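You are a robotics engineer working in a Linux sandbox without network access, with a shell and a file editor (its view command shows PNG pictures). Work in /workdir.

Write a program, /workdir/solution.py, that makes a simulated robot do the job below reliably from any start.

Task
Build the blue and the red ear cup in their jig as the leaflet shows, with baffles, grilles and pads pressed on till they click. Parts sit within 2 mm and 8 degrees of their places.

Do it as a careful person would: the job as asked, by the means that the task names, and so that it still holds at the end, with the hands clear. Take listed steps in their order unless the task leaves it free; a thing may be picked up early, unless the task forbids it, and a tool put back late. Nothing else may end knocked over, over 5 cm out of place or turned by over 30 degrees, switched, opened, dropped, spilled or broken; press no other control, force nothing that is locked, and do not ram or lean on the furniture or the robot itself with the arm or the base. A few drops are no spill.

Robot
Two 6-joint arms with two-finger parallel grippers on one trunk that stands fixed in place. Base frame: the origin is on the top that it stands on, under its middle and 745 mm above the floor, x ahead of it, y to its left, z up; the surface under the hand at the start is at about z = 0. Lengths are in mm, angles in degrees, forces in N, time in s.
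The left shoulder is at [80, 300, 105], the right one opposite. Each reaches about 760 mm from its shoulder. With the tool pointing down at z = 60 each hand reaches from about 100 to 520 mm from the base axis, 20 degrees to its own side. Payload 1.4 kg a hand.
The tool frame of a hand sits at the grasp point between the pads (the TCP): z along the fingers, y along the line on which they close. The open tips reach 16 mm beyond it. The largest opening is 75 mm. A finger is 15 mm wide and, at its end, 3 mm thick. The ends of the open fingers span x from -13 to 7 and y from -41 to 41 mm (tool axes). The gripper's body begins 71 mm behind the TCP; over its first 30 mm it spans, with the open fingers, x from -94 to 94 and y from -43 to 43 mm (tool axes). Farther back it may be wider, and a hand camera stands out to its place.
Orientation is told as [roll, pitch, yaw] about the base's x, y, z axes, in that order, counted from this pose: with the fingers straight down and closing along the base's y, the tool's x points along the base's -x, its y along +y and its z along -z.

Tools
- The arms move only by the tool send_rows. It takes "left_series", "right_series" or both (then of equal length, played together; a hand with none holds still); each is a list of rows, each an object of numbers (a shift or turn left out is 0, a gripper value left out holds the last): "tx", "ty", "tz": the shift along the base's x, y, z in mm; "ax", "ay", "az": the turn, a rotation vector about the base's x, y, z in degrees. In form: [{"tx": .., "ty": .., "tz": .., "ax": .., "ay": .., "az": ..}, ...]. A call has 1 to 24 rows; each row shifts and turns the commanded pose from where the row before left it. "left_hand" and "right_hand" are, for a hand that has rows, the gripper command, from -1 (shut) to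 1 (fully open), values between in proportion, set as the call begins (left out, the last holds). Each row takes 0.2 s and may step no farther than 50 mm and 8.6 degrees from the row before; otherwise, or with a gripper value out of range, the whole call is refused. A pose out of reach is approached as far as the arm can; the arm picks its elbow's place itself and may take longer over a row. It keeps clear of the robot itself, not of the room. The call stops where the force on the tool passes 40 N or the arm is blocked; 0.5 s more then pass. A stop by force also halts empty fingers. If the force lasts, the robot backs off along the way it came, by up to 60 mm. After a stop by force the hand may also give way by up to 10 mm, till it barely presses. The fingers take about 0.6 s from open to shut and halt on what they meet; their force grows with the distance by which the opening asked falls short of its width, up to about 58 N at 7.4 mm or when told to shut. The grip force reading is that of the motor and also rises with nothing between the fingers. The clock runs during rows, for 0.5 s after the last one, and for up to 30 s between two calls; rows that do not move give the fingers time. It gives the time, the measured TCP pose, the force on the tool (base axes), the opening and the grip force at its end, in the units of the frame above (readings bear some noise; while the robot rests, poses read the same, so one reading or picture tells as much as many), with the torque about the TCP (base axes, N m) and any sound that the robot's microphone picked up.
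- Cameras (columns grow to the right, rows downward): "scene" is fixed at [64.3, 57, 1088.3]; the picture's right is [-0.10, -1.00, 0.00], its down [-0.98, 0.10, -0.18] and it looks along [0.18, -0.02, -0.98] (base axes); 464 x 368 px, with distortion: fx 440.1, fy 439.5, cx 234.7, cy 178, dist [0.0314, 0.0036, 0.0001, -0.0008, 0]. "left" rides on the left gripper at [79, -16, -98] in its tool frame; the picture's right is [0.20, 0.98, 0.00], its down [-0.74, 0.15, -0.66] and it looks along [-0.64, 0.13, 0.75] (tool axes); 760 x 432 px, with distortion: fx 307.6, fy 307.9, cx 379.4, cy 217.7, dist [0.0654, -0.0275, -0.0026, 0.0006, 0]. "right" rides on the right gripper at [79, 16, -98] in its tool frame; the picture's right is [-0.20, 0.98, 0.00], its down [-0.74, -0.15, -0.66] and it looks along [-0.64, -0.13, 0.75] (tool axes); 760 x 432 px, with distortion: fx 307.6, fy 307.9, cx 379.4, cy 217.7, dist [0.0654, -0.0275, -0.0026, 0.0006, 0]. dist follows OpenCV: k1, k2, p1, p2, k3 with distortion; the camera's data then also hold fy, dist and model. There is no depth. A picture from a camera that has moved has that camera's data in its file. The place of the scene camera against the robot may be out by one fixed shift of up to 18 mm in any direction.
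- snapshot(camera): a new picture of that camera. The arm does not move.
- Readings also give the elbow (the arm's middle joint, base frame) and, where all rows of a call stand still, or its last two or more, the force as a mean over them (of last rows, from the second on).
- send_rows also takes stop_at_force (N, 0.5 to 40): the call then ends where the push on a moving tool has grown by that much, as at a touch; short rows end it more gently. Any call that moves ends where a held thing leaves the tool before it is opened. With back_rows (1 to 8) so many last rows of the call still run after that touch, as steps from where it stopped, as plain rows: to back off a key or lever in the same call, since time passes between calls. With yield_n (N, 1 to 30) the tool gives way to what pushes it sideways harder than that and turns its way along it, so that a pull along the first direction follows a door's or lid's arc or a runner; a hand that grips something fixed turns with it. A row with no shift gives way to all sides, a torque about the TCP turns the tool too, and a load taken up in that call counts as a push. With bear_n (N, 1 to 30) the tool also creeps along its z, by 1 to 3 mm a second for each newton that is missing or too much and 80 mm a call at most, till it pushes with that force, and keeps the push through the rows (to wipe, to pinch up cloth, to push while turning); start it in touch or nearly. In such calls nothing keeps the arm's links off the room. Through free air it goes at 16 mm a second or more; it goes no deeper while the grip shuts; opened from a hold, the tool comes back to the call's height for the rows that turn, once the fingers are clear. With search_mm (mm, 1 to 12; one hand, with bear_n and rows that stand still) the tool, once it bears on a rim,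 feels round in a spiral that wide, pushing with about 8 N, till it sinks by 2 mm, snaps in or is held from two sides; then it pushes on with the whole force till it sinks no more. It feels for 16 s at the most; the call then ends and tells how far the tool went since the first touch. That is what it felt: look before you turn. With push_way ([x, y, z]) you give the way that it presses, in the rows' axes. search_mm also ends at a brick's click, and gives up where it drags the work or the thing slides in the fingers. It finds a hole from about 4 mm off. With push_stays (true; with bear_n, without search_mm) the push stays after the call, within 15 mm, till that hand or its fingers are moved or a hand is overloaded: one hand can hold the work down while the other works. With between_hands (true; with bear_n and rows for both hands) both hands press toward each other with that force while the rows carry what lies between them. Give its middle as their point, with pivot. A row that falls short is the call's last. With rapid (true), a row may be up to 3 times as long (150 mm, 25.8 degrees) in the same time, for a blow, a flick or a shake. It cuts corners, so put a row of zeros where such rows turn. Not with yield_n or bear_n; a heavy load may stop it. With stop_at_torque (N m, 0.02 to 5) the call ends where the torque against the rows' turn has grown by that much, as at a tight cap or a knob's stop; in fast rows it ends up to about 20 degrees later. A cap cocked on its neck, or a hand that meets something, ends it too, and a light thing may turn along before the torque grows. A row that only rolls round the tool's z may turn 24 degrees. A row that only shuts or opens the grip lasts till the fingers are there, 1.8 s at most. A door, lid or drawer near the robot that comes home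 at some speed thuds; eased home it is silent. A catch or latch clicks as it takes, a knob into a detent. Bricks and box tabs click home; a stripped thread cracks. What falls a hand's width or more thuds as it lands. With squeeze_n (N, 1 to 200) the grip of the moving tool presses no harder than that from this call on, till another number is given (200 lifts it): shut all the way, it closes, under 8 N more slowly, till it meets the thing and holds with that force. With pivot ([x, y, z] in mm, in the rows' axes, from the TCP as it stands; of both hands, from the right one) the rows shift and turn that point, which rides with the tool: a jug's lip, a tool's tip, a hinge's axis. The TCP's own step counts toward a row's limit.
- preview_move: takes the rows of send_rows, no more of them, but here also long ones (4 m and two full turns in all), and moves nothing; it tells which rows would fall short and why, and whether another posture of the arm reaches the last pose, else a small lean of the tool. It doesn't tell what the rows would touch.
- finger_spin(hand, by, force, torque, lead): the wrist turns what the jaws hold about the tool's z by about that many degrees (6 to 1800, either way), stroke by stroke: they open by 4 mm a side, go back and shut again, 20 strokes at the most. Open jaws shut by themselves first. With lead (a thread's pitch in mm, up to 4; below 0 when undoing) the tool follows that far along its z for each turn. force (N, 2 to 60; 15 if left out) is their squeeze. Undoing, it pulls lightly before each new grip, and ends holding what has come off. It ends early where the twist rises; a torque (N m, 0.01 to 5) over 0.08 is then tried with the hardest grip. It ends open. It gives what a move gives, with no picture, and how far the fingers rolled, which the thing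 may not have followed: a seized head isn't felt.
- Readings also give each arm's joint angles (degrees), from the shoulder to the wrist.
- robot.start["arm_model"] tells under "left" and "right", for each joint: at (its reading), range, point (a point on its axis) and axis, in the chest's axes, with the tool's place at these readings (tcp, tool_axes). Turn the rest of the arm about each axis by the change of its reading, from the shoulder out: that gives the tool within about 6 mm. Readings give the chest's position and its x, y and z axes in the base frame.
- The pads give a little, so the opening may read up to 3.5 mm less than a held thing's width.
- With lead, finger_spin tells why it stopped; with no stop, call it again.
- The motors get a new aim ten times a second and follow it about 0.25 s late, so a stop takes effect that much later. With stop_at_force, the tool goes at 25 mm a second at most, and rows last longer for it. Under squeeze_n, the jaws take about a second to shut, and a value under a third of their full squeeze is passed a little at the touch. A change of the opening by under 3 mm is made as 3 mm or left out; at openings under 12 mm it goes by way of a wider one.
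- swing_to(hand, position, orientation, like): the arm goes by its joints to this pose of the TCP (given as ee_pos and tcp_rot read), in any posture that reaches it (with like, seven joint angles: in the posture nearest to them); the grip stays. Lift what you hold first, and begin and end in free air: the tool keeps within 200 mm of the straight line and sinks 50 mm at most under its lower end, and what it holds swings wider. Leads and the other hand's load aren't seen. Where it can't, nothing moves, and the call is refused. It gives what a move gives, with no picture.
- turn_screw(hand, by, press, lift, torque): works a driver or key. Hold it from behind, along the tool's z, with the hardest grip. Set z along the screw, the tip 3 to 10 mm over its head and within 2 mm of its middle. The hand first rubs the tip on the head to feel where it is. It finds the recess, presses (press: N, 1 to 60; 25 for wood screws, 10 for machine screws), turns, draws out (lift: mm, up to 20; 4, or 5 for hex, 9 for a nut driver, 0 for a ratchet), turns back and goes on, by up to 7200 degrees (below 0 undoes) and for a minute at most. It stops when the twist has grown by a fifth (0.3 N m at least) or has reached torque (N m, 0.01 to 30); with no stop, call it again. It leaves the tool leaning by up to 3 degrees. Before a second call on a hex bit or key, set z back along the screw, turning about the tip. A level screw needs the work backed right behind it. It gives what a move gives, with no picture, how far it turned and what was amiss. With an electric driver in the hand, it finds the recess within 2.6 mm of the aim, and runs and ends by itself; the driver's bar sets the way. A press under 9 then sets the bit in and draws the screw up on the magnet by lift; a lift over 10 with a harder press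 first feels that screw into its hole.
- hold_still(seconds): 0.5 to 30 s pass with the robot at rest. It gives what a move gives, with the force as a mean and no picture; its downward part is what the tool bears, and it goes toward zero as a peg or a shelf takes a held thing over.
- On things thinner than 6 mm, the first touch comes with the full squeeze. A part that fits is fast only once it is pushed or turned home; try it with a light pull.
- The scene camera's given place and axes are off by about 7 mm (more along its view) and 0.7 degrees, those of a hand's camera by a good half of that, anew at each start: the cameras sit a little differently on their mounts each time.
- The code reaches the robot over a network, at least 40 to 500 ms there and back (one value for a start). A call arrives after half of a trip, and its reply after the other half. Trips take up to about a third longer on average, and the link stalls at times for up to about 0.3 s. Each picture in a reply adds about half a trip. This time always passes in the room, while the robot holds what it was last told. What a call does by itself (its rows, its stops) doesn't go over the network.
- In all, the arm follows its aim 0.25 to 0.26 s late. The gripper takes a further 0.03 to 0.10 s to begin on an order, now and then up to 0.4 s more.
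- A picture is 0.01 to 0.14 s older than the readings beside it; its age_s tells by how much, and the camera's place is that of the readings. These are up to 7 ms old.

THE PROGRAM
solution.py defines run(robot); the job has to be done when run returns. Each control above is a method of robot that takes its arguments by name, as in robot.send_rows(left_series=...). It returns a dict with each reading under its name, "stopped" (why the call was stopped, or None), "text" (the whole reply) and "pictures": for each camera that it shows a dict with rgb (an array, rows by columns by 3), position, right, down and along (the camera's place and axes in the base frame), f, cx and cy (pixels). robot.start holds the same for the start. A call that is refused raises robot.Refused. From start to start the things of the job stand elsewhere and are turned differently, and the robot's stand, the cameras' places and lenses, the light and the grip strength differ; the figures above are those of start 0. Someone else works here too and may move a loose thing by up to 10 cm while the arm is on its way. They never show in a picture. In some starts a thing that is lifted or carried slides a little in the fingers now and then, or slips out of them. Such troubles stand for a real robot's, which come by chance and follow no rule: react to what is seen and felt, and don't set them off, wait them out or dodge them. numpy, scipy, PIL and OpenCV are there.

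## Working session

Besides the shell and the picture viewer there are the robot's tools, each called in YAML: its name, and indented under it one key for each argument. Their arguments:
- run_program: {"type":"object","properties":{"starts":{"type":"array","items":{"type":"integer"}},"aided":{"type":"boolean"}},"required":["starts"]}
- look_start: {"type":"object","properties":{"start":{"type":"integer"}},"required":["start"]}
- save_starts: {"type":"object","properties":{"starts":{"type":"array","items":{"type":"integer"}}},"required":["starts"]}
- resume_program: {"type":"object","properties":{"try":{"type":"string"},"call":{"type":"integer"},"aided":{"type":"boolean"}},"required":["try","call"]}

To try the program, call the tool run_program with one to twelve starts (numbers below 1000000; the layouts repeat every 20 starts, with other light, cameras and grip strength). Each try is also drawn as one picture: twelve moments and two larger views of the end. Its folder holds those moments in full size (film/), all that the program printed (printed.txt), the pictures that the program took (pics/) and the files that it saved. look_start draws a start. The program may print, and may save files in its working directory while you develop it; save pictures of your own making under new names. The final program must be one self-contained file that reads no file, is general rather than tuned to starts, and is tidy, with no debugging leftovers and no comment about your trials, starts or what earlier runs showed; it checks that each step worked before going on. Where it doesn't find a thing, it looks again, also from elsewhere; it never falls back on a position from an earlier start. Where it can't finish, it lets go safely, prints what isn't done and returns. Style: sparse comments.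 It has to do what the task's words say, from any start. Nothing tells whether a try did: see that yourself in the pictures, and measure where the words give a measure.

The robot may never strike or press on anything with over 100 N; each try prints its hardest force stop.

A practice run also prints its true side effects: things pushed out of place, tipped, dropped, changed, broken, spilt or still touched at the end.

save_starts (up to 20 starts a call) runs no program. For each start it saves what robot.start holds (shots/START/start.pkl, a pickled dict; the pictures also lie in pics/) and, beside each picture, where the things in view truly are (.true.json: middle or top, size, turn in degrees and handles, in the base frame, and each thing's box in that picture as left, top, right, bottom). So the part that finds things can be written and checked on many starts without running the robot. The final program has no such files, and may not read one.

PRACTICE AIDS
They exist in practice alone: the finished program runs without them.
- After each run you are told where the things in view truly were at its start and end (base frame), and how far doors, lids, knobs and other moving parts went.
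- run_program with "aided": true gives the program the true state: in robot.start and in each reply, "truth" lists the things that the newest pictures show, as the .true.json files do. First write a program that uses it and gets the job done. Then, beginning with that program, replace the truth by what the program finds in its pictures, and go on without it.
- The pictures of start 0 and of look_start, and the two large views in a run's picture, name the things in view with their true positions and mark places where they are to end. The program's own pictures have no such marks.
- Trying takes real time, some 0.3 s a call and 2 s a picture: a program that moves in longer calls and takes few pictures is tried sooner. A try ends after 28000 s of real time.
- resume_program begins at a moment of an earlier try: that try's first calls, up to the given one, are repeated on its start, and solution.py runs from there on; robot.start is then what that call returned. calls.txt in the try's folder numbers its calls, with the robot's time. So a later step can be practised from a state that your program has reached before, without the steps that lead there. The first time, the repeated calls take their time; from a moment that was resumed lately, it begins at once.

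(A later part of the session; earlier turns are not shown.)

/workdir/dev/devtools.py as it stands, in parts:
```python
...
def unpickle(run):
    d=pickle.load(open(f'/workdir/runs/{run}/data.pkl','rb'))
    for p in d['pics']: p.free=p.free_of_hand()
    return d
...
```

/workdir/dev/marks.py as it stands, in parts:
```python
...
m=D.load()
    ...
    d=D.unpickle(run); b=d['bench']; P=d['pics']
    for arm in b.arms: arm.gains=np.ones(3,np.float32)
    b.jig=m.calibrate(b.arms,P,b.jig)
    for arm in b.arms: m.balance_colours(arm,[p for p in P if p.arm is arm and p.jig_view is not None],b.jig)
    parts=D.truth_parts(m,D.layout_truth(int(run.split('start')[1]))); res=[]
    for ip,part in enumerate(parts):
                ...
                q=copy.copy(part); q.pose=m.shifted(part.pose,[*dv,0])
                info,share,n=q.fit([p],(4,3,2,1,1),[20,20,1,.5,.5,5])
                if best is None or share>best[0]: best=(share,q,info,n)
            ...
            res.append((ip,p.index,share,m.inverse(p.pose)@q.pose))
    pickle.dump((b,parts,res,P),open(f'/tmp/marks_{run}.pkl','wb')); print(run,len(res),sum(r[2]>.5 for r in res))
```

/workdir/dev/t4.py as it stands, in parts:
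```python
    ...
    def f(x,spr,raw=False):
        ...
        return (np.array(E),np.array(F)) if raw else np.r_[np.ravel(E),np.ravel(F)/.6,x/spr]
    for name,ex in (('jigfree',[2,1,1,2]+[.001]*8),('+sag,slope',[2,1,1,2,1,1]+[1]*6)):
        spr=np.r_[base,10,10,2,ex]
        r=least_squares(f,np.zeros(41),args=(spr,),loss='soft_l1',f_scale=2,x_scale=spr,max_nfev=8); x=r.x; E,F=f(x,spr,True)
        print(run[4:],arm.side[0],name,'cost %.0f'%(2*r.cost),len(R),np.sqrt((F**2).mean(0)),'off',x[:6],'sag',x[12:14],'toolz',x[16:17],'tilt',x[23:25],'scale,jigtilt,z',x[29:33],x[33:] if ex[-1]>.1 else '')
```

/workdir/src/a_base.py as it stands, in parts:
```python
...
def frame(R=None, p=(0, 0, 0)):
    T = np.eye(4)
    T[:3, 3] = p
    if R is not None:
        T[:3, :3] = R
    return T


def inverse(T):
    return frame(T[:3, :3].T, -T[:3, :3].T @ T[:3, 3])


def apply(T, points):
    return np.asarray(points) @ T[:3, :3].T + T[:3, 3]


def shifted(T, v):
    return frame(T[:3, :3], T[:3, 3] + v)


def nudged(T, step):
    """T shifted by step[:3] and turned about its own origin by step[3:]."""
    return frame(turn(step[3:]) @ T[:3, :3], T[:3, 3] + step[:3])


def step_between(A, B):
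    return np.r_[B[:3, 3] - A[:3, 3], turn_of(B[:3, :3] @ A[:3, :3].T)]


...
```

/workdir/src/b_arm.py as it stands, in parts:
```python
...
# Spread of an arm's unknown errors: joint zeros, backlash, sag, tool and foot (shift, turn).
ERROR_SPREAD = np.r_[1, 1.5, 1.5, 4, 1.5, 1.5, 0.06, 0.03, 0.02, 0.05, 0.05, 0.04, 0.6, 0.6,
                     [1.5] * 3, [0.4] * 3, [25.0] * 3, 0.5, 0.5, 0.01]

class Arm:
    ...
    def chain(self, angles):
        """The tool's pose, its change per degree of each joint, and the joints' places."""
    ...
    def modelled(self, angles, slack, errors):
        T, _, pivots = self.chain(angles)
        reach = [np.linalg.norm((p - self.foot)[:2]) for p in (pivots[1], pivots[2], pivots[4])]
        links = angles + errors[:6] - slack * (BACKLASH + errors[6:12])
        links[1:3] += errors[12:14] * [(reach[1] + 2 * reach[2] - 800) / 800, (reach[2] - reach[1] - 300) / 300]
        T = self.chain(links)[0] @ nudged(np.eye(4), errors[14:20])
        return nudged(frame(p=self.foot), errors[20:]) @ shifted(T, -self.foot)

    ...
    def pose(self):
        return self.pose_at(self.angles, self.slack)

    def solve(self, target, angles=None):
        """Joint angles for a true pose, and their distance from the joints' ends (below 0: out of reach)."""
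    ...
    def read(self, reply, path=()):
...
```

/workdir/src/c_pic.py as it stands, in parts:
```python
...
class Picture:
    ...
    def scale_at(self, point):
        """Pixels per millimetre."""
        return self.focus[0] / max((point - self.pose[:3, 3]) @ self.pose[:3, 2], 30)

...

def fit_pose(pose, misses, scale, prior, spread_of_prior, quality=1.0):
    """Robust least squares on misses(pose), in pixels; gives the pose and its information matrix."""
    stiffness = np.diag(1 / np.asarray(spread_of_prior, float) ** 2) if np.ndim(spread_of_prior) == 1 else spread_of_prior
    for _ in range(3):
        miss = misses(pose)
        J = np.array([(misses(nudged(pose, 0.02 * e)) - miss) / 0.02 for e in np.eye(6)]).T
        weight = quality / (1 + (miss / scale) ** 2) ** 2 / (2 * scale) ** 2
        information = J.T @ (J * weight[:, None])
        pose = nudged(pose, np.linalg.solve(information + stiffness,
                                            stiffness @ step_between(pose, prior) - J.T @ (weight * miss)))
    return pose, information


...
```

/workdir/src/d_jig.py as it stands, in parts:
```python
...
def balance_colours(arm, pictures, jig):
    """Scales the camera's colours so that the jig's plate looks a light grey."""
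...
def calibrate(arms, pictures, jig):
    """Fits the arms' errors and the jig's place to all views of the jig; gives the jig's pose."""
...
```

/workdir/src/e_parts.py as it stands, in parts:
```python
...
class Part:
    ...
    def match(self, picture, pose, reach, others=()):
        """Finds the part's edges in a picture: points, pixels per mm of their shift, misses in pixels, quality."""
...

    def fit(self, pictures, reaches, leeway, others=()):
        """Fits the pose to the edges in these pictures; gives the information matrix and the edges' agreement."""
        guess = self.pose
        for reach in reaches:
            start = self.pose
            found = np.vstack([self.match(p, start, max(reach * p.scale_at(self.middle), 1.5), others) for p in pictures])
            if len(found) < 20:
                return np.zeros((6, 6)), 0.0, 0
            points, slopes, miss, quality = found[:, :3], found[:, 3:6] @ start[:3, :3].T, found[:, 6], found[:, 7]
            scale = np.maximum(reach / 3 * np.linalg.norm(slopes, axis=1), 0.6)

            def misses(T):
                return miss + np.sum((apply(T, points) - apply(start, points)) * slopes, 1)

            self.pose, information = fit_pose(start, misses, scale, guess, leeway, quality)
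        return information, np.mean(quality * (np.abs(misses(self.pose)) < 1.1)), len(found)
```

```bash
cd /workdir; python3 - <<'E'
s=open('/workdir/dev/t4.py').read()
s=s.replace("r=least_squares(f,np.zeros(41),args=(spr,),loss='soft_l1',f_scale=2,x_scale=spr,max_nfev=8); x=r.x; E,F=f(x,spr,True)","""x=np.r_[arm.errors,np.zeros(15)]
        for it in range(4):
            r=f(x,spr); J=np.array([(f(x+.01*spr*e,spr)-r)/.01 for e in np.eye(41)]).T; w=1/np.sqrt(1+(r/2)**2); w[-41:]=1
            x=x-spr*np.linalg.solve(J.T@(J*w[:,None]),J.T@(w*r))
        r=f(x,spr); cost=np.sum(4*(np.sqrt(1+(r/2)**2)-1)); E,F=f(x,spr,True)""").replace('2*r.cost','2*cost')
s=s.replace("(('jigfree',[2,1,1,2]+[.001]*8),('+sag,slope',[2,1,1,2,1,1]+[1]*6))","(('a',[2,1,1,2]+[.001]*8),('b',[2,1,1,2,1,1]+[.001]*6),('c',[2,1,1,2,1,1]+[1]*6))").replace(">.1 else","*0==0 and name!='a' else")
open('/workdir/dev/t4.py','w').write(s)
E
(python3 dev/t4.py 011_start0 012_start35 012_start23 > /tmp/o1 & python3 dev/t4.py 012_start21 012_start22 012_start26 >/tmp/o2; wait); cat /tmp/o1 /tmp/o2 | sed 's/scale,jigtilt,z/J/; s/  */ /g'
```

```text
start0 l a cost 159 52 [0.63 0.61] off [ 0.26 1.22 0.4 5.12 -1. -0.45] sag [0.06 0.54] toolz [-9.05] tilt [ 0.1 -1.13] J [-0.06 -0.11 0.32 -0.12] 
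start0 l b cost 146 52 [0.63 0.58] off [ 0.3 0.98 0.63 4.85 -0.94 -0.43] sag [0.19 0.08] toolz [-1.88] tilt [ 0.09 -1.03] J [-0. -0.08 0.39 0.01] [ 1.2 0.27 -0. -0. 0. 0. 0. 0. ]
start0 l c cost 136 52 [0.61 0.5 ] off [ 0.32 0.88 0.72 4.78 -0.94 -0.39] sag [0.65 0.08] toolz [-1.85] tilt [ 0.08 -0.96] J [ 0.08 -0.1 0.45 -0.12] [ 1.37 0.24 0.03 -0.28 0.13 0.27 0.1 0.14]
start0 r a cost 139 62 [0.68 0.44] off [-0.18 0.32 -0.05 -2.52 -0.52 0.46] sag [0.23 0.66] toolz [-3.65] tilt [-0.15 -0.25] J [0.13 0.06 0.44 0.06] 
start0 r b cost 136 62 [0.68 0.44] off [-0.17 0.27 0.02 -2.54 -0.52 0.46] sag [0.27 0.39] toolz [-0.65] tilt [-0.14 -0.26] J [0.13 0.05 0.45 0.06] [ 0.51 -0.19 0. 0. -0. 0. 0. -0. ]
start0 r c cost 129 62 [0.67 0.4 ] off [-0.17 0.31 0.02 -2.57 -0.52 0.45] sag [0.23 0.23] toolz [-0.96] tilt [-0.14 -0.38] J [-0.06 0.01 0.4 0.34] [ 0.39 -0.05 -0.05 -0.23 -0.2 -0.23 0.62 -0.11]
start35 l a cost 71 42 [0.47 0.36] off [ 0.37 -0.09 0.21 1.05 0.61 1.87] sag [0.24 0.23] toolz [-6.72] tilt [0.07 0.07] J [ 0.21 -0.07 0.51 0.11] 
start35 l b cost 66 42 [0.45 0.36] off [ 0.38 -0.19 0.3 0.97 0.63 1.88] sag [ 0.31 -0.04] toolz [-2.18] tilt [0.08 0.07] J [ 0.21 -0.07 0.53 0.15] [ 0.75 0.69 -0. 0. 0. -0. -0. -0. ]
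start35 l c cost 62 42 [0.44 0.36] off [ 0.43 -0.03 -0.1 1.2 0.62 1.87] sag [0.12 0.11] toolz [-1.8] tilt [0.08 0.06] J [ 0.18 -0.07 0.53 0.12] [ 0.69 0.52 -0.13 0.19 0.08 -0.08 -0.5 -0.06]
start35 r a cost 127 30 [0.88 0.51] off [0.37 0.63 1.18 1.08 0.06 2.73] sag [0.41 0.73] toolz [-4.53] tilt [ 0.17 -1.44] J [ 0.57 -0.12 0.15 -0.55] 
start35 r b cost 125 30 [0.88 0.52] off [0.37 0.53 1.21 1.05 0.07 2.73] sag [0.46 0.55] toolz [-2.1] tilt [ 0.14 -1.4 ] J [ 0.58 -0.12 0.15 -0.57] [ 0.43 0.27 0. 0. 0. -0. -0. -0. ]
start35 r c cost 116 30 [0.82 0.51] off [0.24 0.08 0.74 1.76 0.04 2.72] sag [0.42 0.69] toolz [-1.1] tilt [-0.03 -1.31] J [ 0.58 -0.16 0.16 -0.61] [ 0.26 -0.01 0.15 0.59 0.32 -0.2 -0.8 -0.08]
start23 l a cost 84 34 [0.58 0.35] off [ 0.12 0.73 0.61 -0.01 0.19 -1.27] sag [0.31 0.65] toolz [-5.59] tilt [ 0.02 -1.22] J [ 0.02 -0.11 0.15 -0.28] 
start23 l b cost 80 34 [0.57 0.35] off [ 0.13 0.65 0.7 -0.09 0.21 -1.26] sag [0.34 0.48] toolz [-1.77] tilt [ 0.02 -1.21] J [ 0.04 -0.08 0.17 -0.33] [ 0.62 0.77 -0. -0. 0. -0. -0. -0. ]
start23 l c cost 74 34 [0.53 0.32] off [ 0.18 0.68 0.55 -0. 0.21 -1.26] sag [0.4 0.61] toolz [-1.34] tilt [-0.02 -1.27] J [-0.03 -0.11 0.1 -0.22] [ 0.66 0.48 -0.06 -0.01 0.06 -0. -0.81 -0.11]
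start23 r a cost 52 16 [0.45 0.26] off [ 0.94 1.25 0.47 3.87 2.04 -3.32] sag [ 0.01 -0.12] toolz [-5.07] tilt [-0.2 -1.45] J [ 0.83 0.13 -0.09 -1.88] 
start23 r b cost 49 16 [0.43 0.23] off [ 0.94 1.21 0.49 3.8 2.05 -3.31] sag [ 0.05 -0.19] toolz [-2.28] tilt [-0.21 -1.44] J [ 0.89 0.08 -0.08 -2.05] [ 0.5 0.78 0. -0. 0. -0. -0. -0. ]
start23 r c cost 45 16 [0.39 0.19] off [ 0.75 0.82 0.42 4.1 2.01 -3.37] sag [ 0.39 -0.14] toolz [-1.94] tilt [-0.34 -1.4 ] J [ 0.83 -0.01 -0.07 -1.92] [ 0.26 0.54 0.18 -0.22 -0.03 -0.3 -0.96 -0.08]
start21 l a cost 148 39 [0.57 0.82] off [-0.44 1.12 -0.83 6.65 -1.49 1.24] sag [-0.19 0.26] toolz [-6.03] tilt [ 0.16 -0.89] J [ 0.16 -0.03 0.08 -0.8 ] 
start21 l b cost 140 39 [0.57 0.79] off [-0.41 0.87 -0.64 6.45 -1.44 1.27] sag [0. 0.13] toolz [-0.42] tilt [ 0.18 -0.77] J [ 0.16 -0.01 0.14 -0.72] [ 0.86 0.21 0. -0. -0. 0. -0. -0. ]
start21 l c cost 130 39 [0.52 0.75] off [-0.51 0.52 0.33 5.71 -1.45 1.21] sag [0.52 0.11] toolz [-1.] tilt [ 0.13 -0.87] J [ 0.05 -0.04 0.08 -0.24] [ 1.03 0.2 0.1 -0.61 -0.25 0.36 -0.37 -0.1 ]
start21 r a cost 82 34 [0.46 0.52] off [ 0.23 -0.02 0.09 -1.97 0.69 2.87] sag [0.23 0.6 ] toolz [-4.09] tilt [-0.28 -0.25] J [-0.07 -0.04 0.3 -0.76] 
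start21 r b cost 81 34 [0.46 0.52] off [ 0.22 -0.07 0.15 -2.02 0.68 2.86] sag [0.26 0.5 ] toolz [-2.75] tilt [-0.29 -0.24] J [-0.06 -0.04 0.32 -0.76] [ 0.24 0.65 -0. 0. -0. -0. -0. 0. ]
start21 r c cost 75 34 [0.43 0.49] off [ 0.27 0.04 -0.07 -1.88 0.71 2.86] sag [-0.15 0.42] toolz [-2.67] tilt [-0.28 -0.27] J [-0.19 -0.06 0.32 -0.48] [ 0.03 0.41 -0.1 0.14 -0.19 -0.38 -1.22 -0.02]
start22 l a cost 171 45 [0.84 0.76] off [ 0.43 0.56 -0.11 3.13 -0.13 -1.64] sag [0.26 0.36] toolz [-5.09] tilt [-0.29 -0.77] J [ 0.24 -0.11 0.14 -0.65] 
start22 l b cost 168 45 [0.85 0.74] off [ 0.44 0.48 -0.01 3.01 -0.1 -1.62] sag [0.31 0.27] toolz [-2.46] tilt [-0.28 -0.73] J [ 0.23 -0.09 0.16 -0.65] [ 0.42 1.09 -0. 0. 0. 0. -0. -0. ]
start22 l c cost 160 45 [0.8 0.72] off [ 0.48 0.51 0.05 2.88 -0.12 -1.63] sag [0.36 0.54] toolz [-2.07] tilt [-0.3 -0.77] J [ 0.14 -0.11 0.14 -0.51] [ 0.53 0.83 -0.07 0.04 0.11 0.21 -1.12 -0.14]
start22 r a cost 88 56 [0.48 0.43] off [ 0.26 0.3 0.2 0.16 -0.02 0.94] sag [0.26 0.55] toolz [-5.74] tilt [ 0.05 -0.92] J [ 0.04 0.11 0.03 -0.08] 
start22 r b cost 85 56 [0.47 0.43] off [ 0.26 0.22 0.25 0.15 -0.02 0.94] sag [0.3 0.25] toolz [-2.18] tilt [ 0.05 -0.88] J [ 0.07 0.09 0.08 -0.09] [ 0.66 -0.28 -0. 0. -0. -0. 0. -0. ]
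start22 r c cost 81 56 [0.47 0.4 ] off [ 0.28 0.29 0.23 0.16 -0.01 0.93] sag [-0.1 0.21] toolz [-2.28] tilt [ 0.03 -0.89] J [-0.01 0.08 0.06 0.05] [ 0.59 -0.29 -0.04 0.27 -0.1 -0.15 0.13 -0.07]
start26 l a cost 135 40 [0.74 0.71] off [-0.32 0.91 -0.23 1.89 -1.49 2.26] sag [0.04 0.91] toolz [-6.2] tilt [-0.02 -1.17] J [-0.06 -0.06 -0.01 0.05] 
start26 l b cost 130 40 [0.74 0.7 ] off [-0.29 0.7 -0.08 1.8 -1.44 2.29] sag [0.18 0.65] toolz [-1.75] tilt [ 0.01 -1.12] J [-0.08 -0.03 -0. 0.02] [ 0.74 0.24 0. -0. 0. 0. 0. -0. ]
start26 l c cost 128 40 [0.72 0.7 ] off [-0.31 0.56 0.01 1.78 -1.46 2.3 ] sag [0.38 0.81] toolz [-1.44] tilt [ 0.03 -1.09] J [-0.07 -0.03 0.01 -0.02] [ 0.88 0.13 0.04 0. 0.14 0.23 0.06 -0.02]
start26 r a cost 116 42 [0.68 0.52] off [ 0.69 0.12 0.47 -1.88 2.19 -1.09] sag [0.39 0.48] toolz [-4.55] tilt [ 0.23 -0.64] J [ 0.19 0.1 0.16 -0.62] 
start26 r b cost 114 42 [0.67 0.51] off [ 0.69 0.11 0.56 -1.99 2.18 -1.1 ] sag [0.4 0.45] toolz [-3.35] tilt [ 0.24 -0.64] J [ 0.21 0.09 0.18 -0.65] [ 0.17 1.11 0. 0. -0. 0. -0. -0. ]
start26 r c cost 101 42 [0.62 0.46] off [ 0.7 -0.02 1.22 -2.47 2.18 -1.07] sag [-0.05 0.44] toolz [-2.37] tilt [ 0.22 -0.66] J [-0.05 0.08 0.13 -0.03] [ 0.3 0.31 -0.01 0.19 -0.27 -0.05 -1.6 -0.1 ]
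```

```bash
cd /workdir; python3 - <<'E'
s=open('/workdir/src/b_arm.py').read()
s=s.replace('''ERROR_SPREAD = np.r_[1, 1.5, 1.5, 4, 1.5, 1.5, 0.06, 0.03, 0.02, 0.05, 0.05, 0.04, 0.6, 0.6,
                     [1.5] * 3, [0.4] * 3, [25.0] * 3, 0.5, 0.5, 0.01]''','''ERROR_SPREAD = np.r_[0.6, 0.7, 0.7, 4, 2, 2.5, 0.06, 0.03, 0.02, 0.05, 0.05, 0.04, [0.25] * 4,
                     0.7, 0.7, 1.2, [0.3] * 3, [25.0] * 3, 0.25, 0.9]
SAG = np.array([0.3, 0.35, 0.95, 0.8])  # degrees that the shoulder, elbow and wrist joints give under their load''')
s=s.replace('''        T, _, pivots = self.chain(angles)
        reach''','''        T, J, pivots = self.chain(angles)
        reach''')
s=s.replace('''        links[1:3] += errors[12:14] * [(reach[1] + 2 * reach[2] - 800) / 800, (reach[2] - reach[1] - 300) / 300]
        T = self.chain(links)[0] @ nudged(np.eye(4), errors[14:20])
        return nudged(frame(p=self.foot), errors[20:]) @ shifted(T, -self.foot)''','''        wrist = np.sum(J[3:].T * np.cross(Z, apply(T, [-40, 0, -120]) - pivots), 1)[3:5] / 100
        links[1:5] += (SAG + errors[12:16]) * np.r_[(reach[1] + 2 * reach[2]) / 800 - 1, (reach[2] - reach[1]) / 300 - 1, wrist]
        T = self.chain(links)[0] @ nudged(np.eye(4), errors[16:22])
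        return nudged(frame(p=self.foot), np.r_[errors[22:], 0]) @ shifted(T, -self.foot)''')
open('/workdir/src/b_arm.py','w').write(s)

s=open('/workdir/src/e_parts.py').read()
i=s.index('    def fit(self, pictures')
s=s[:i]+'''    def fit(self, pictures, reaches, leeway, others=(), slack=1.0):
        """Fits the pose to the edges in these pictures, each of which may be out by about the slack."""
        guess, count = self.pose, len(pictures)
        stiffness = np.diag(1 / np.r_[leeway, [slack] * 3 * count] ** 2)
        self.shifts = np.zeros((count, 3))
        for reach in reaches:
            rows, edges = [], []
            for i, picture in enumerate(pictures):
                found = self.match(picture, shifted(self.pose, self.shifts[i]), max(reach * picture.scale_at(self.middle), 1.6), others)
                slopes = found[:, 3:6] @ self.pose[:3, :3].T
                levers = apply(self.pose, found[:, :3]) - self.middle
                rows.append(np.c_[slopes, np.radians(np.cross(levers, slopes)), np.kron(np.eye(count)[i], slopes)])
                edges.append(found[:, 6:])
            J, (miss, quality) = np.vstack(rows), np.vstack(edges).T
            if len(miss) < 20:
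                self.agreement = 0.0
                return self
            scale = np.maximum(reach / 2.5 * np.linalg.norm(J[:, :3], axis=1), 0.6)
            centre = frame(p=Z * self.shape.height / 2)
            away = np.r_[step_between(guess @ centre, self.pose @ centre), self.shifts.ravel()]
            change = np.zeros(len(away))
            for _ in range(4):
                weight = quality / (1 + ((miss + J @ change) / scale) ** 2) ** 2 / (2 * scale) ** 2
                information = J.T @ (J * weight[:, None]) + stiffness
                change = -np.linalg.solve(information, J.T @ (weight * miss) + stiffness @ away)
            self.pose = nudged(self.pose @ centre, change[:6]) @ inverse(centre)
            self.shifts += change[6:].reshape(-1, 3)
        self.agreement = np.mean(quality * (np.abs(miss + J @ change) < 0.9))
        self.doubt = np.sqrt(np.diag(np.linalg.inv(information)))[:6]
        return self


'''
open('/workdir/src/e_parts.py','w').write(s)
s=open('/workdir/src/c_pic.py').read()
s=s.replace(', quality=1.0):','):').replace('weight = quality / (1 + (miss / scale)','weight = 1 / (1 + (miss / scale)')
open('/workdir/src/c_pic.py','w').write(s)
s=open('/workdir/dev/devtools.py').read()
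s=s.replace('''    for p in d['pics']: p.free''','''    m=sys.modules['sol']; b=d['bench']
    if len(b.arms[0].errors)==26:
        for arm in b.arms: arm.gains=np.ones(3,np.float32); e=arm.errors; arm.errors=np.r_[e[:12],np.zeros(10),e[20:25]]
        b.jig=m.calibrate(b.arms,d['pics'],b.jig)
        for arm in b.arms: m.balance_colours(arm,[p for p in d['pics'] if p.arm is arm and p.jig_view is not None],b.jig)
    for p in d['pics']: p.free''')
open('/workdir/dev/devtools.py','w').write(s)
s=open('/workdir/dev/marks.py').read()
a=s.index("    for arm in b.arms: arm.gains"); b=s.index("    parts=D.truth")
s=s[:a]+"    print(b.jig[:3,3].round(1),[a.errors.round(1) for a in b.arms])\n"+s[b:]
s=s.replace("info,share,n=q.fit([p],(4,3,2,1,1),[20,20,1,.5,.5,5])","share=q.fit([p],(4,3,2,1,1),[20,20,1,.5,.5,5],slack=.01).agreement; info=n=0")
s=s.replace("    pickle.dump","    E=np.array([(P[i].pose@s)[:3,3]-parts[ip].pose[:3,3] for ip,i,sh,s in res if sh>.55]); print('  err',E.mean(0).round(2),E.std(0).round(2))\n    pickle.dump")
open('/workdir/dev/marks.py','w').write(s)
E
sed -i 's/np.cross(Z, apply(T, \[-40, 0, -120\]) - pivots)/np.cross(Z, apply(T, [-40, 0, -120]) - pivots)/' src/b_arm.py
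(python3 dev/marks.py 011_start0 012_start35 012_start23 & python3 dev/marks.py 012_start21 012_start22 012_start26; wait) | tr -s ' \n' ' ' | sed 's/\(start[0-9]* [0-9]* [0-9]*\)/\1\n/g'
```

```text
[296.3 -83.5 8. ] [array([-0.2, 0.5, -0.4, 6.5, -1.3, 1.5, -0. , -0. , 0. , -0. , -0. , 0. , 0.1, 0.1, -0.1, 0. , -0.5, 0.5, 0.3, -0.3, -0.3, -0.1, 26.5, 2.4, -7. , 0.1, -0.9]), array([ 0.1, 0.1, 0. , -2.2, 0.6, 3. , 0. , -0. , 0. , -0. , -0. , 0. , -0. , -0. , -0.3, 0. , -0.6, 0.2, 0.5, 0.1, -0.1, 0. , -9.5, -1. , 2.5, -0.2, -0.6])] err [ 0.29 1.06 -0.07] [1.02 1.16 0.2 ] 012_start21 76 74
 [297.1 -35.1 8. ] [array([ 0.3, 0.1, 0.1, 3.2, -0. , -1.7, 0. , -0. , 0. , -0. , -0.1, 0. , 0.1, -0. , -0.2, 0. , -0.6, -0. , 0.1, -0. , -0.6, 0. , 13.6, -0.2, -2.8, -0.1, -0.8]), array([ 0.2, 0.1, 0.2, 0.2, -0. , 0.9, -0. , 0. , 0. , -0. , -0. , 0. , 0.1, -0. , -0.1, 0. , -0.1, -0.3, 0.2, 0.2, -0.2, 0. , 3. , -1.3, -0.6, -0.1, -0.8])] err [ 0.59 -0.3 -0.03] [0.92 0.91 0.19] 012_start22 103 101
 [297.2 -83.3 8. ] [array([-0.1, 0.5, 0.2, 1.6, -1.4, 2.4, -0. , 0. , 0. , -0.1, -0.1, 0. , 0.1, 0.1, 0.1, 0. , -0.4, 0.4, -0.3, -0.2, -0.1, -0.1, 9.7, 4.7, -1.3, 0. , -1. ]), array([ 0.3, -0.2, 0.4, -1.8, 2.2, -1.3, -0. , -0. , 0. , -0. , -0.1, 0. , 0. , -0.1, -0.3, 0. , -0.1, 0. , 0.4, -0. , -0.4, -0. , -6.3, 4.9, 1.5, 0. , -0.6])] err [0.45 1.48 0.04] [0.82 0.93 0.21] 012_start26 86 80
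 [296.8 -35.1 8. ] [array([ 0.3, 0.6, 0.7, 5.3, -0.7, -0.1, -0. , -0. , 0. , 0. , -0.1, 0. , 0.1, 0.1, 0.2, 0. , 0.2, 0.6, -0.9, -0.2, -0.1, -0.1, 26. , 2.7, -5.7, 0. , -1.4]), array([ 0. , 0.3, -0.4, -2.3, -0.7, 0.4, -0. , 0. , 0. , -0.1, -0. , 0. , -0.1, 0. , -0.2, 0. , -0. , 0.3, 0.6, 0.2, -0.1, -0. , -9.4, -3.5, 1.7, -0.3, -0.7])] err [ 0.69 -0.15 0.03] [1.62 1.18 0.3 ] 011_start0 121 116
 [296.8 63.8 8. ] [array([ 0.2, 0.1, 0.1, 1.1, 0.3, 1.7, 0. , -0. , 0. , -0. , -0. , 0. , 0. , -0. , -0. , 0. , -0.3, 0.8, -0.1, -0.1, -0.2, -0.1, 5.5, -0.5, -0.5, 0. , -0.7]), array([ 0.1, -0. , 1.1, 1.5, -0.4, 2.7, -0.1, -0. , 0. , -0. , -0. , 0. , 0.2, -0. , -0.2, -0. , -0.4, 0.1, 0.3, 0.3, -0.2, 0. , 12.8, -2.9, -2.3, -0. , -1.6])] err [-0.16 -1.04 -0.03] [1.13 1.11 0.2 ] 012_start35 80 76
 [297.2 14.9 8. ] [array([ 0.3, 0.6, 0.6, -0. , 0.2, -1.4, -0. , 0. , 0. , -0.1, -0. , 0. , 0. , 0. , -0. , 0. , 0.4, 0.6, -0.2, -0.2, -0. , -0.1, 5.9, -1.4, 1.2, 0.1, -1.3]), array([ 0.7, 0.5, 1. , 4.1, 1.8, -3.5, -0. , 0. , -0. , -0. , -0. , 0. , 0.2, -0. , -0.3, 0. , -0.7, 0.2, 0.8, -0. , -0.1, -0.1, 22. , 4.9, -2.6, -0.1, -1.6])] err [0.33 0.01 0.01] [1.39 1.04 0.2 ] 012_start23 57 53
 
```

```bash
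cd /workdir; ls; wc -l src/*.py dev/*.py; cat src/a_base.py src/b_arm.py
```

```text
dev
pics
runs
shots
solution.py
src
start0
   97 src/a_base.py
  241 src/b_arm.py
  154 src/c_pic.py
  131 src/d_jig.py
  211 src/e_parts.py
  193 src/f_find.py
  102 src/g_survey.py
   19 dev/cam.py
   67 dev/devtools.py
   38 dev/errfit.py
   67 dev/fingfit.py
   81 dev/jigba.py
   17 dev/jigerr.py
   74 dev/kin.py
   22 dev/marks.py
    6 dev/t1.py
    7 dev/t2.py
    8 dev/t3.py
   37 dev/t4.py
   14 dev/t5.py
   19 dev/t6.py
   23 dev/t7.py
 1628 total
"""Builds the blue and the red ear cup in their jig, in the order of the leaflet."""
import cv2
import numpy as np
from scipy.ndimage import gaussian_filter1d
from scipy.spatial.transform import Rotation

X, Y, Z = np.eye(3)


class Trouble(Exception):
    """A step went wrong, but can be tried again."""


def trace(*what):  # DEV
    pass  # DEV


def unit(v):
    return v / (np.linalg.norm(v, axis=-1, keepdims=True) + 1e-12)


def turn(degrees):
    return cv2.Rodrigues(np.radians(np.asarray(degrees, float)))[0]


def turn_of(R):
    return Rotation.from_matrix(R).as_rotvec(degrees=True)


def frame(R=None, p=(0, 0, 0)):
    T = np.eye(4)
    T[:3, 3] = p
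    if R is not None:
        T[:3, :3] = R
    return T


def inverse(T):
    return frame(T[:3, :3].T, -T[:3, :3].T @ T[:3, 3])


def apply(T, points):
    return np.asarray(points) @ T[:3, :3].T + T[:3, 3]


def shifted(T, v):
    return frame(T[:3, :3], T[:3, 3] + v)


def nudged(T, step):
    """T shifted by step[:3] and turned about its own origin by step[3:]."""
    return frame(turn(step[3:]) @ T[:3, :3], T[:3, 3] + step[:3])


def step_between(A, B):
    return np.r_[B[:3, 3] - A[:3, 3], turn_of(B[:3, :3] @ A[:3, :3].T)]


def angle_between(a, b):
    return np.degrees(np.arccos(np.clip(unit(a) @ unit(b), -1, 1)))


def turn_onto(a, b):
    axis = np.cross(a, b)
    return turn(unit(axis if np.linalg.norm(axis) > 1e-9 else X) * angle_between(a, b))


def nearest_rotation(M):
    u, _, v = np.linalg.svd(np.array(M, float))
    return u @ v


def hand_axes(heading, lean=0.0):
    """Fingers down, the camera facing the heading, the tips leaning that way."""
    return turn(Z * heading) @ turn(-Y * lean) @ np.diag([-1.0, 1.0, -1.0])


def ramp(value, low, high):
    return np.clip((value - low) / (high - low), 0, 1)


def ring(radius, z=0.0, count=48):
    a = np.arange(count) * 2 * np.pi / count
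    return np.c_[radius * np.cos(a), radius * np.sin(a), np.full(count, float(z))]


def spread(corners, counts, inset=0.08):
    """Points and directions along a chain of straight edges."""
    corners = np.array(corners, float)
    points, ways = [], []
    for a, b, count in zip(corners, corners[1:], counts):
        t = inset + (1 - 2 * inset) * (np.arange(count) + 0.5) / count
        points.append(a + t[:, None] * (b - a))
        ways.append(np.tile(unit(b - a), (count, 1)))
    return np.vstack(points), np.vstack(ways)


# ---------------------------------------------------------------- arms

JOINTS = [0, 1, 3, 4, 5, 6]
FRICTION = np.array([0.42, 1.1, 0.85, 0.58, 0.62, 0.62])
SCATTER = np.array([0.12, 0.2, 0.2, 0.12, 0.12, 0.15])
BACKLASH = np.array([0.17, 0.05, 0.01, 0.11, 0.12, 0.06])
FULL_GAP = 75.0
TIP = 16.0
# Spread of an arm's unknown errors: joint zeros, backlash, sag, tool and foot (shift, turn).
ERROR_SPREAD = np.r_[0.6, 0.7, 0.7, 4, 2, 2.5, 0.06, 0.03, 0.02, 0.05, 0.05, 0.04, [0.25] * 4,
                     0.7, 0.7, 1.2, [0.3] * 3, [25.0] * 3, 0.25, 0.9]
SAG = np.array([0.3, 0.35, 0.95, 0.8])  # degrees that the shoulder, elbow and wrist joints give under their load


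class Arm:
    """One arm: its readings, its true pose as calibrated, and moves that allow for its friction."""

    def __init__(self, robot, side):
        self.robot, self.side = robot, side
        self.sign = 1 if side == "left" else -1
        start = robot.start
        model = start["arm_model"][side]
        chest = np.array(start["chest position"]) * Z
        self.zero = np.array(model["at"])[JOINTS]
        self.limits = np.array(model["range"])[JOINTS].T
        self.pivots = np.array(model["point"])[JOINTS] + chest
        self.axes = unit(np.array(model["axis"])[JOINTS])
        self.rest = frame(nearest_rotation(np.array(model["tool_axes"]).T), model["tcp"] + chest)
        self.foot = self.pivots[0] * [1, 1, 0]
        self.given_mount = inverse(self.rest) @ camera_frame(start["pictures"][side])
        self.mount = self.given_mount.copy()
        self.errors = np.zeros(len(ERROR_SPREAD))
        self.gains = np.ones(3, np.float32)
        self.local = np.eye(4)
        self.lead = np.array([-FRICTION, FRICTION])
        self.slack = np.zeros(6)
        self.angles = self.zero.copy()
        self.read(start)
        self.aim = self.angles.copy()
        self.grip = None

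    def chain(self, angles):
        """The tool's pose, its change per degree of each joint, and the joints' places."""
        R, t = np.eye(3), np.zeros(3)
        axes, pivots = np.empty((6, 3)), np.empty((6, 3))
        for i in range(6):
            axes[i], pivots[i] = R @ self.axes[i], R @ self.pivots[i] + t
            R = R @ turn(self.axes[i] * (angles[i] - self.zero[i]))
            t = pivots[i] - R @ self.pivots[i]
        T = frame(R, t) @ self.rest
        return T, np.vstack([np.radians(np.cross(axes, T[:3, 3] - pivots)).T, axes.T]), pivots

    def modelled(self, angles, slack, errors):
        T, J, pivots = self.chain(angles)
        reach = [np.linalg.norm((p - self.foot)[:2]) for p in (pivots[1], pivots[2], pivots[4])]
        links = angles + errors[:6] - slack * (BACKLASH + errors[6:12])
        wrist = np.sum(J[3:].T * np.cross(Z, apply(T, [-40, 0, -120]) - pivots), 1)[3:5] / 100
        links[1:5] += (SAG + errors[12:16]) * np.r_[(reach[1] + 2 * reach[2]) / 800 - 1, (reach[2] - reach[1]) / 300 - 1, wrist]
        T = self.chain(links)[0] @ nudged(np.eye(4), errors[16:22])
        return nudged(frame(p=self.foot), np.r_[errors[22:], 0]) @ shifted(T, -self.foot)

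    def pose_at(self, angles, slack=0.0):
        return self.local @ self.modelled(angles, slack, self.errors)

    @property
    def pose(self):
        return self.pose_at(self.angles, self.slack)

    def solve(self, target, angles=None):
        """Joint angles for a true pose, and their distance from the joints' ends (below 0: out of reach)."""
        angles = (self.angles if angles is None else angles).copy()
        weight = np.r_[1, 1, 1, 3, 3, 3]
        for _ in range(25):
            miss = step_between(self.pose_at(angles), target) * weight
            if np.abs(miss).max() < 0.03:
                return angles, min((angles - self.limits[0]).min(), (self.limits[1] - angles).min())
            J = self.chain(angles)[1] * weight[:, None]
            change = np.linalg.solve(J.T @ J + 0.01 * np.eye(6), J.T @ miss)
            angles += change * min(1, 30 / np.abs(change).max())
        return angles, -99.0

    def follow(self, angles):
        self.slack = np.clip(self.slack + (angles - self.angles) / BACKLASH, -1, 1)
        self.angles = angles

    def refine(self, angles, seen, weight):
        for _ in range(2):
            T, J, _ = self.chain(angles)
            J = J * weight[:, None]
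            angles = angles + np.linalg.solve(J.T @ J + 0.3 * np.eye(6), J.T @ (step_between(T, seen) * weight))
        return angles

    def read(self, reply, path=()):
        side = self.side
        R = Rotation.from_euler("xyz", reply[side + "_tcp_rot"], degrees=True).as_matrix() @ hand_axes(0)
        angles = self.refine(np.array(reply[side + "_joint angles"])[JOINTS],
                             frame(R, reply[side + "_ee_pos"]), np.ones(6))
        for via in path:
            self.follow(np.where(np.abs(via - angles) > 0.7, via, self.angles))
        self.follow(angles)
        self.gap = reply[side + "_finger_gap"]
        self.force = np.array(reply[side + "_contact_force"])
        self.moment = np.array(reply[side + "_moment"])

    def rows_to(self, aims):
        rows, T = [], self.chain(self.aim)[0]
        for aim in aims:
            following = self.chain(aim)[0]
            step = step_between(T, following)
            count = int(max(np.linalg.norm(step[:3]) / 49, np.linalg.norm(step[3:]) / 8.5)) + 1
            rows += [dict(zip(("tx", "ty", "tz", "ax", "ay", "az"), map(float, step / count)))] * count
            T = following
        return rows

    def send(self, aims, path=(), gap=None, **options):
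        """Commands these motor aims, one row each."""
        if gap is not None:
            options[self.side + "_hand"] = float(np.clip(2 * gap / FULL_GAP - 1, -1, 1))
        before = self.angles
        reply = self.robot.send_rows(**{self.side + "_series": self.rows_to(aims)}, **options)
        upset = reply["stopped"] or "out of reach" in reply["text"]
        self.read(reply, () if upset else path)
        self.aim = self.angles.copy() if upset else aims[-1].copy()
        trace("send", self, aims, before, reply, options)  # DEV
        return reply

    def aims_for(self, path, care=0.0):
        """Motor aims that lead each joint by its friction, so that it comes to rest on the path."""
        aims, last = [], self.angles
        way = np.zeros(6)
        for angles in path:
            way = np.where(np.abs(angles - last) > 0.02, np.sign(angles - last), way)
            lead = np.where(way > 0, self.lead[1], np.where(way < 0, self.lead[0], self.lead.mean(0)))
            aim = angles + lead + way * (BACKLASH - care * SCATTER)
            aims.append(np.clip(aim, self.limits[0] + 0.3, self.limits[1] - 0.3))
            last = angles
        return aims, way

    def learn(self, before, way):
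        lead = self.aim - self.angles
        for j in np.flatnonzero(way):
            k = int(way[j] > 0)
            slid = (self.angles[j] - before[j]) * way[j] > 0.1
            if abs(lead[j] - way[j] * FRICTION[j]) < 1.5 and (slid or (lead[j] - self.lead[k, j]) * way[j] > 0):
                self.lead[k, j] += 0.4 * (lead[j] - self.lead[k, j])

    def run(self, path, gap=None, rest=0, care=0.0, free=True, **options):
        """Follows a path of joint angles."""
        for i in range(0, len(path), 14):
            part = path[i:i + 14]
            aims, way = self.aims_for(part, care)
            aims += aims[-1:] * (rest if i + 14 >= len(path) else 0)
            before = self.angles if len(part) < 3 else part[-3]
            reply = self.send(aims, part, gap, **options)
            if reply["stopped"] or "out of reach" in reply["text"]:
                raise Trouble("the %s arm was stopped (%s)" % (self.side, reply["stopped"] or "out of reach"))
            if free:
                self.learn(before, way)
        return reply

    def line(self, target, start=None, pace=30.0):
        """Joint angles along a straight line of the tool, or None where it leaves the arm's reach."""
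        angles = self.angles if start is None else start
        begin = self.pose_at(angles)
        step = step_between(begin, target)
        count = int(max(np.linalg.norm(step[:3]) / pace, np.linalg.norm(step[3:]) / 6)) + 1
        path = []
        for i in range(count):
            angles, margin = self.solve(nudged(begin, step * (i + 1) / count), angles)
            if margin < 0:
                return None
            path.append(angles)
        return path

    def sweep(self, start, end):
        """Joint angles along an even turn of all joints."""
        fine = [self.chain(start + (end - start) * t)[0] for t in np.linspace(0, 1, 7)]
        steps = np.array([step_between(a, b) for a, b in zip(fine, fine[1:])])
        count = int(6 * max(np.linalg.norm(steps[:, :3], axis=1).max() / 38,
                            np.linalg.norm(steps[:, 3:], axis=1).max() / 7.3)) + 1
        return [start + (end - start) * (i + 1) / count for i in range(count)]

    def allowed(self, path):
        """Whether the robot would follow this path without meeting itself."""
        rows = self.rows_to(path[::-(len(path) // 12 + 1)][::-1])
        if len(rows) > 24:
            poses = [self.chain(a)[0] for a in [self.aim] + path[::-(len(path) // 22 + 1)][::-1]]
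            rows = [dict(zip(rows[0], map(float, step_between(a, b)))) for a, b in zip(poses, poses[1:])]
        return "every row is in reach" in self.robot.preview_move(**{self.side + "_series": rows})["text"]

    def move(self, target, pace=30.0, **options):
        path = self.line(target, pace=pace)
        if path is None:
            raise Trouble("the %s arm does not reach that far" % self.side)
        return self.run(path, **options)

    def settle(self, target, point=TIP * Z, across=0.5, along=0.8, tilt=1.5, tries=10):
        """Creeps till a point of the tool is where the target puts it; the wrist does the finest part."""
        tolerance = np.r_[across, across, along, tilt, tilt, 2 * tilt]
        offset = frame(p=point)
        boost = np.zeros(6)
        for attempt in range(tries + 1):
            now = self.pose @ offset
            miss = step_between(now, target @ offset) / tolerance
            worst = max(np.hypot(*miss[:2]), abs(miss[2]), np.hypot(*miss[3:5]), abs(miss[5]))
            if worst < 1 or attempt == tries:
                break
            J = self.chain(self.angles)[1]
            J[:3] += np.radians(np.cross(J[3:].T, now[:3, :3] @ point)).T
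            J /= tolerance[:, None]
            options = []
            for bits in range(1, 64):
                used = [j for j in range(6) if bits >> j & 1]
                change = np.zeros(6)
                change[used] = np.linalg.lstsq(J[:, used], miss, rcond=None)[0]
                cost = np.sum((J @ change - miss) ** 2) + 0.6 * np.sum((J[:, used] * SCATTER[used]) ** 2)
                options.append((cost, bits, change))
            change = min(options)[2]
            way, before = np.sign(change), self.angles
            lead = np.where(way > 0, self.lead[1], np.where(way < 0, self.lead[0], self.lead.mean(0)))
            boost = np.where(boost * way > 0, boost, 0)
            aim = before + change + (way - self.slack * np.abs(way)) * BACKLASH + lead - 0.6 * way * SCATTER + boost
            self.send([np.clip(aim, self.limits[0] + 0.3, self.limits[1] - 0.3)])
            self.learn(before, way)
            stuck = (self.angles - before) * way < 0.4 * np.abs(change)
            boost = np.where(stuck, boost + 0.6 * way * SCATTER, 0)
        trace("settle", self.side, attempt, (miss * tolerance).round(2))  # DEV
        return worst

    def fingers(self, gap, **options):
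        """Opens or shuts the hand, the joints at ease where they stand."""
        return self.send([self.angles + self.lead.mean(0)] * 2, gap=gap, **options)

    def look(self):
        data = self.robot.snapshot(camera=self.side)["pictures"][self.side]
        self.follow(self.refine(self.angles, camera_frame(data) @ inverse(self.given_mount), np.r_[1, 1, 1, 8, 8, 8]))
        picture = Picture(data, self)
        trace("picture", picture, data)  # DEV
        return picture
```

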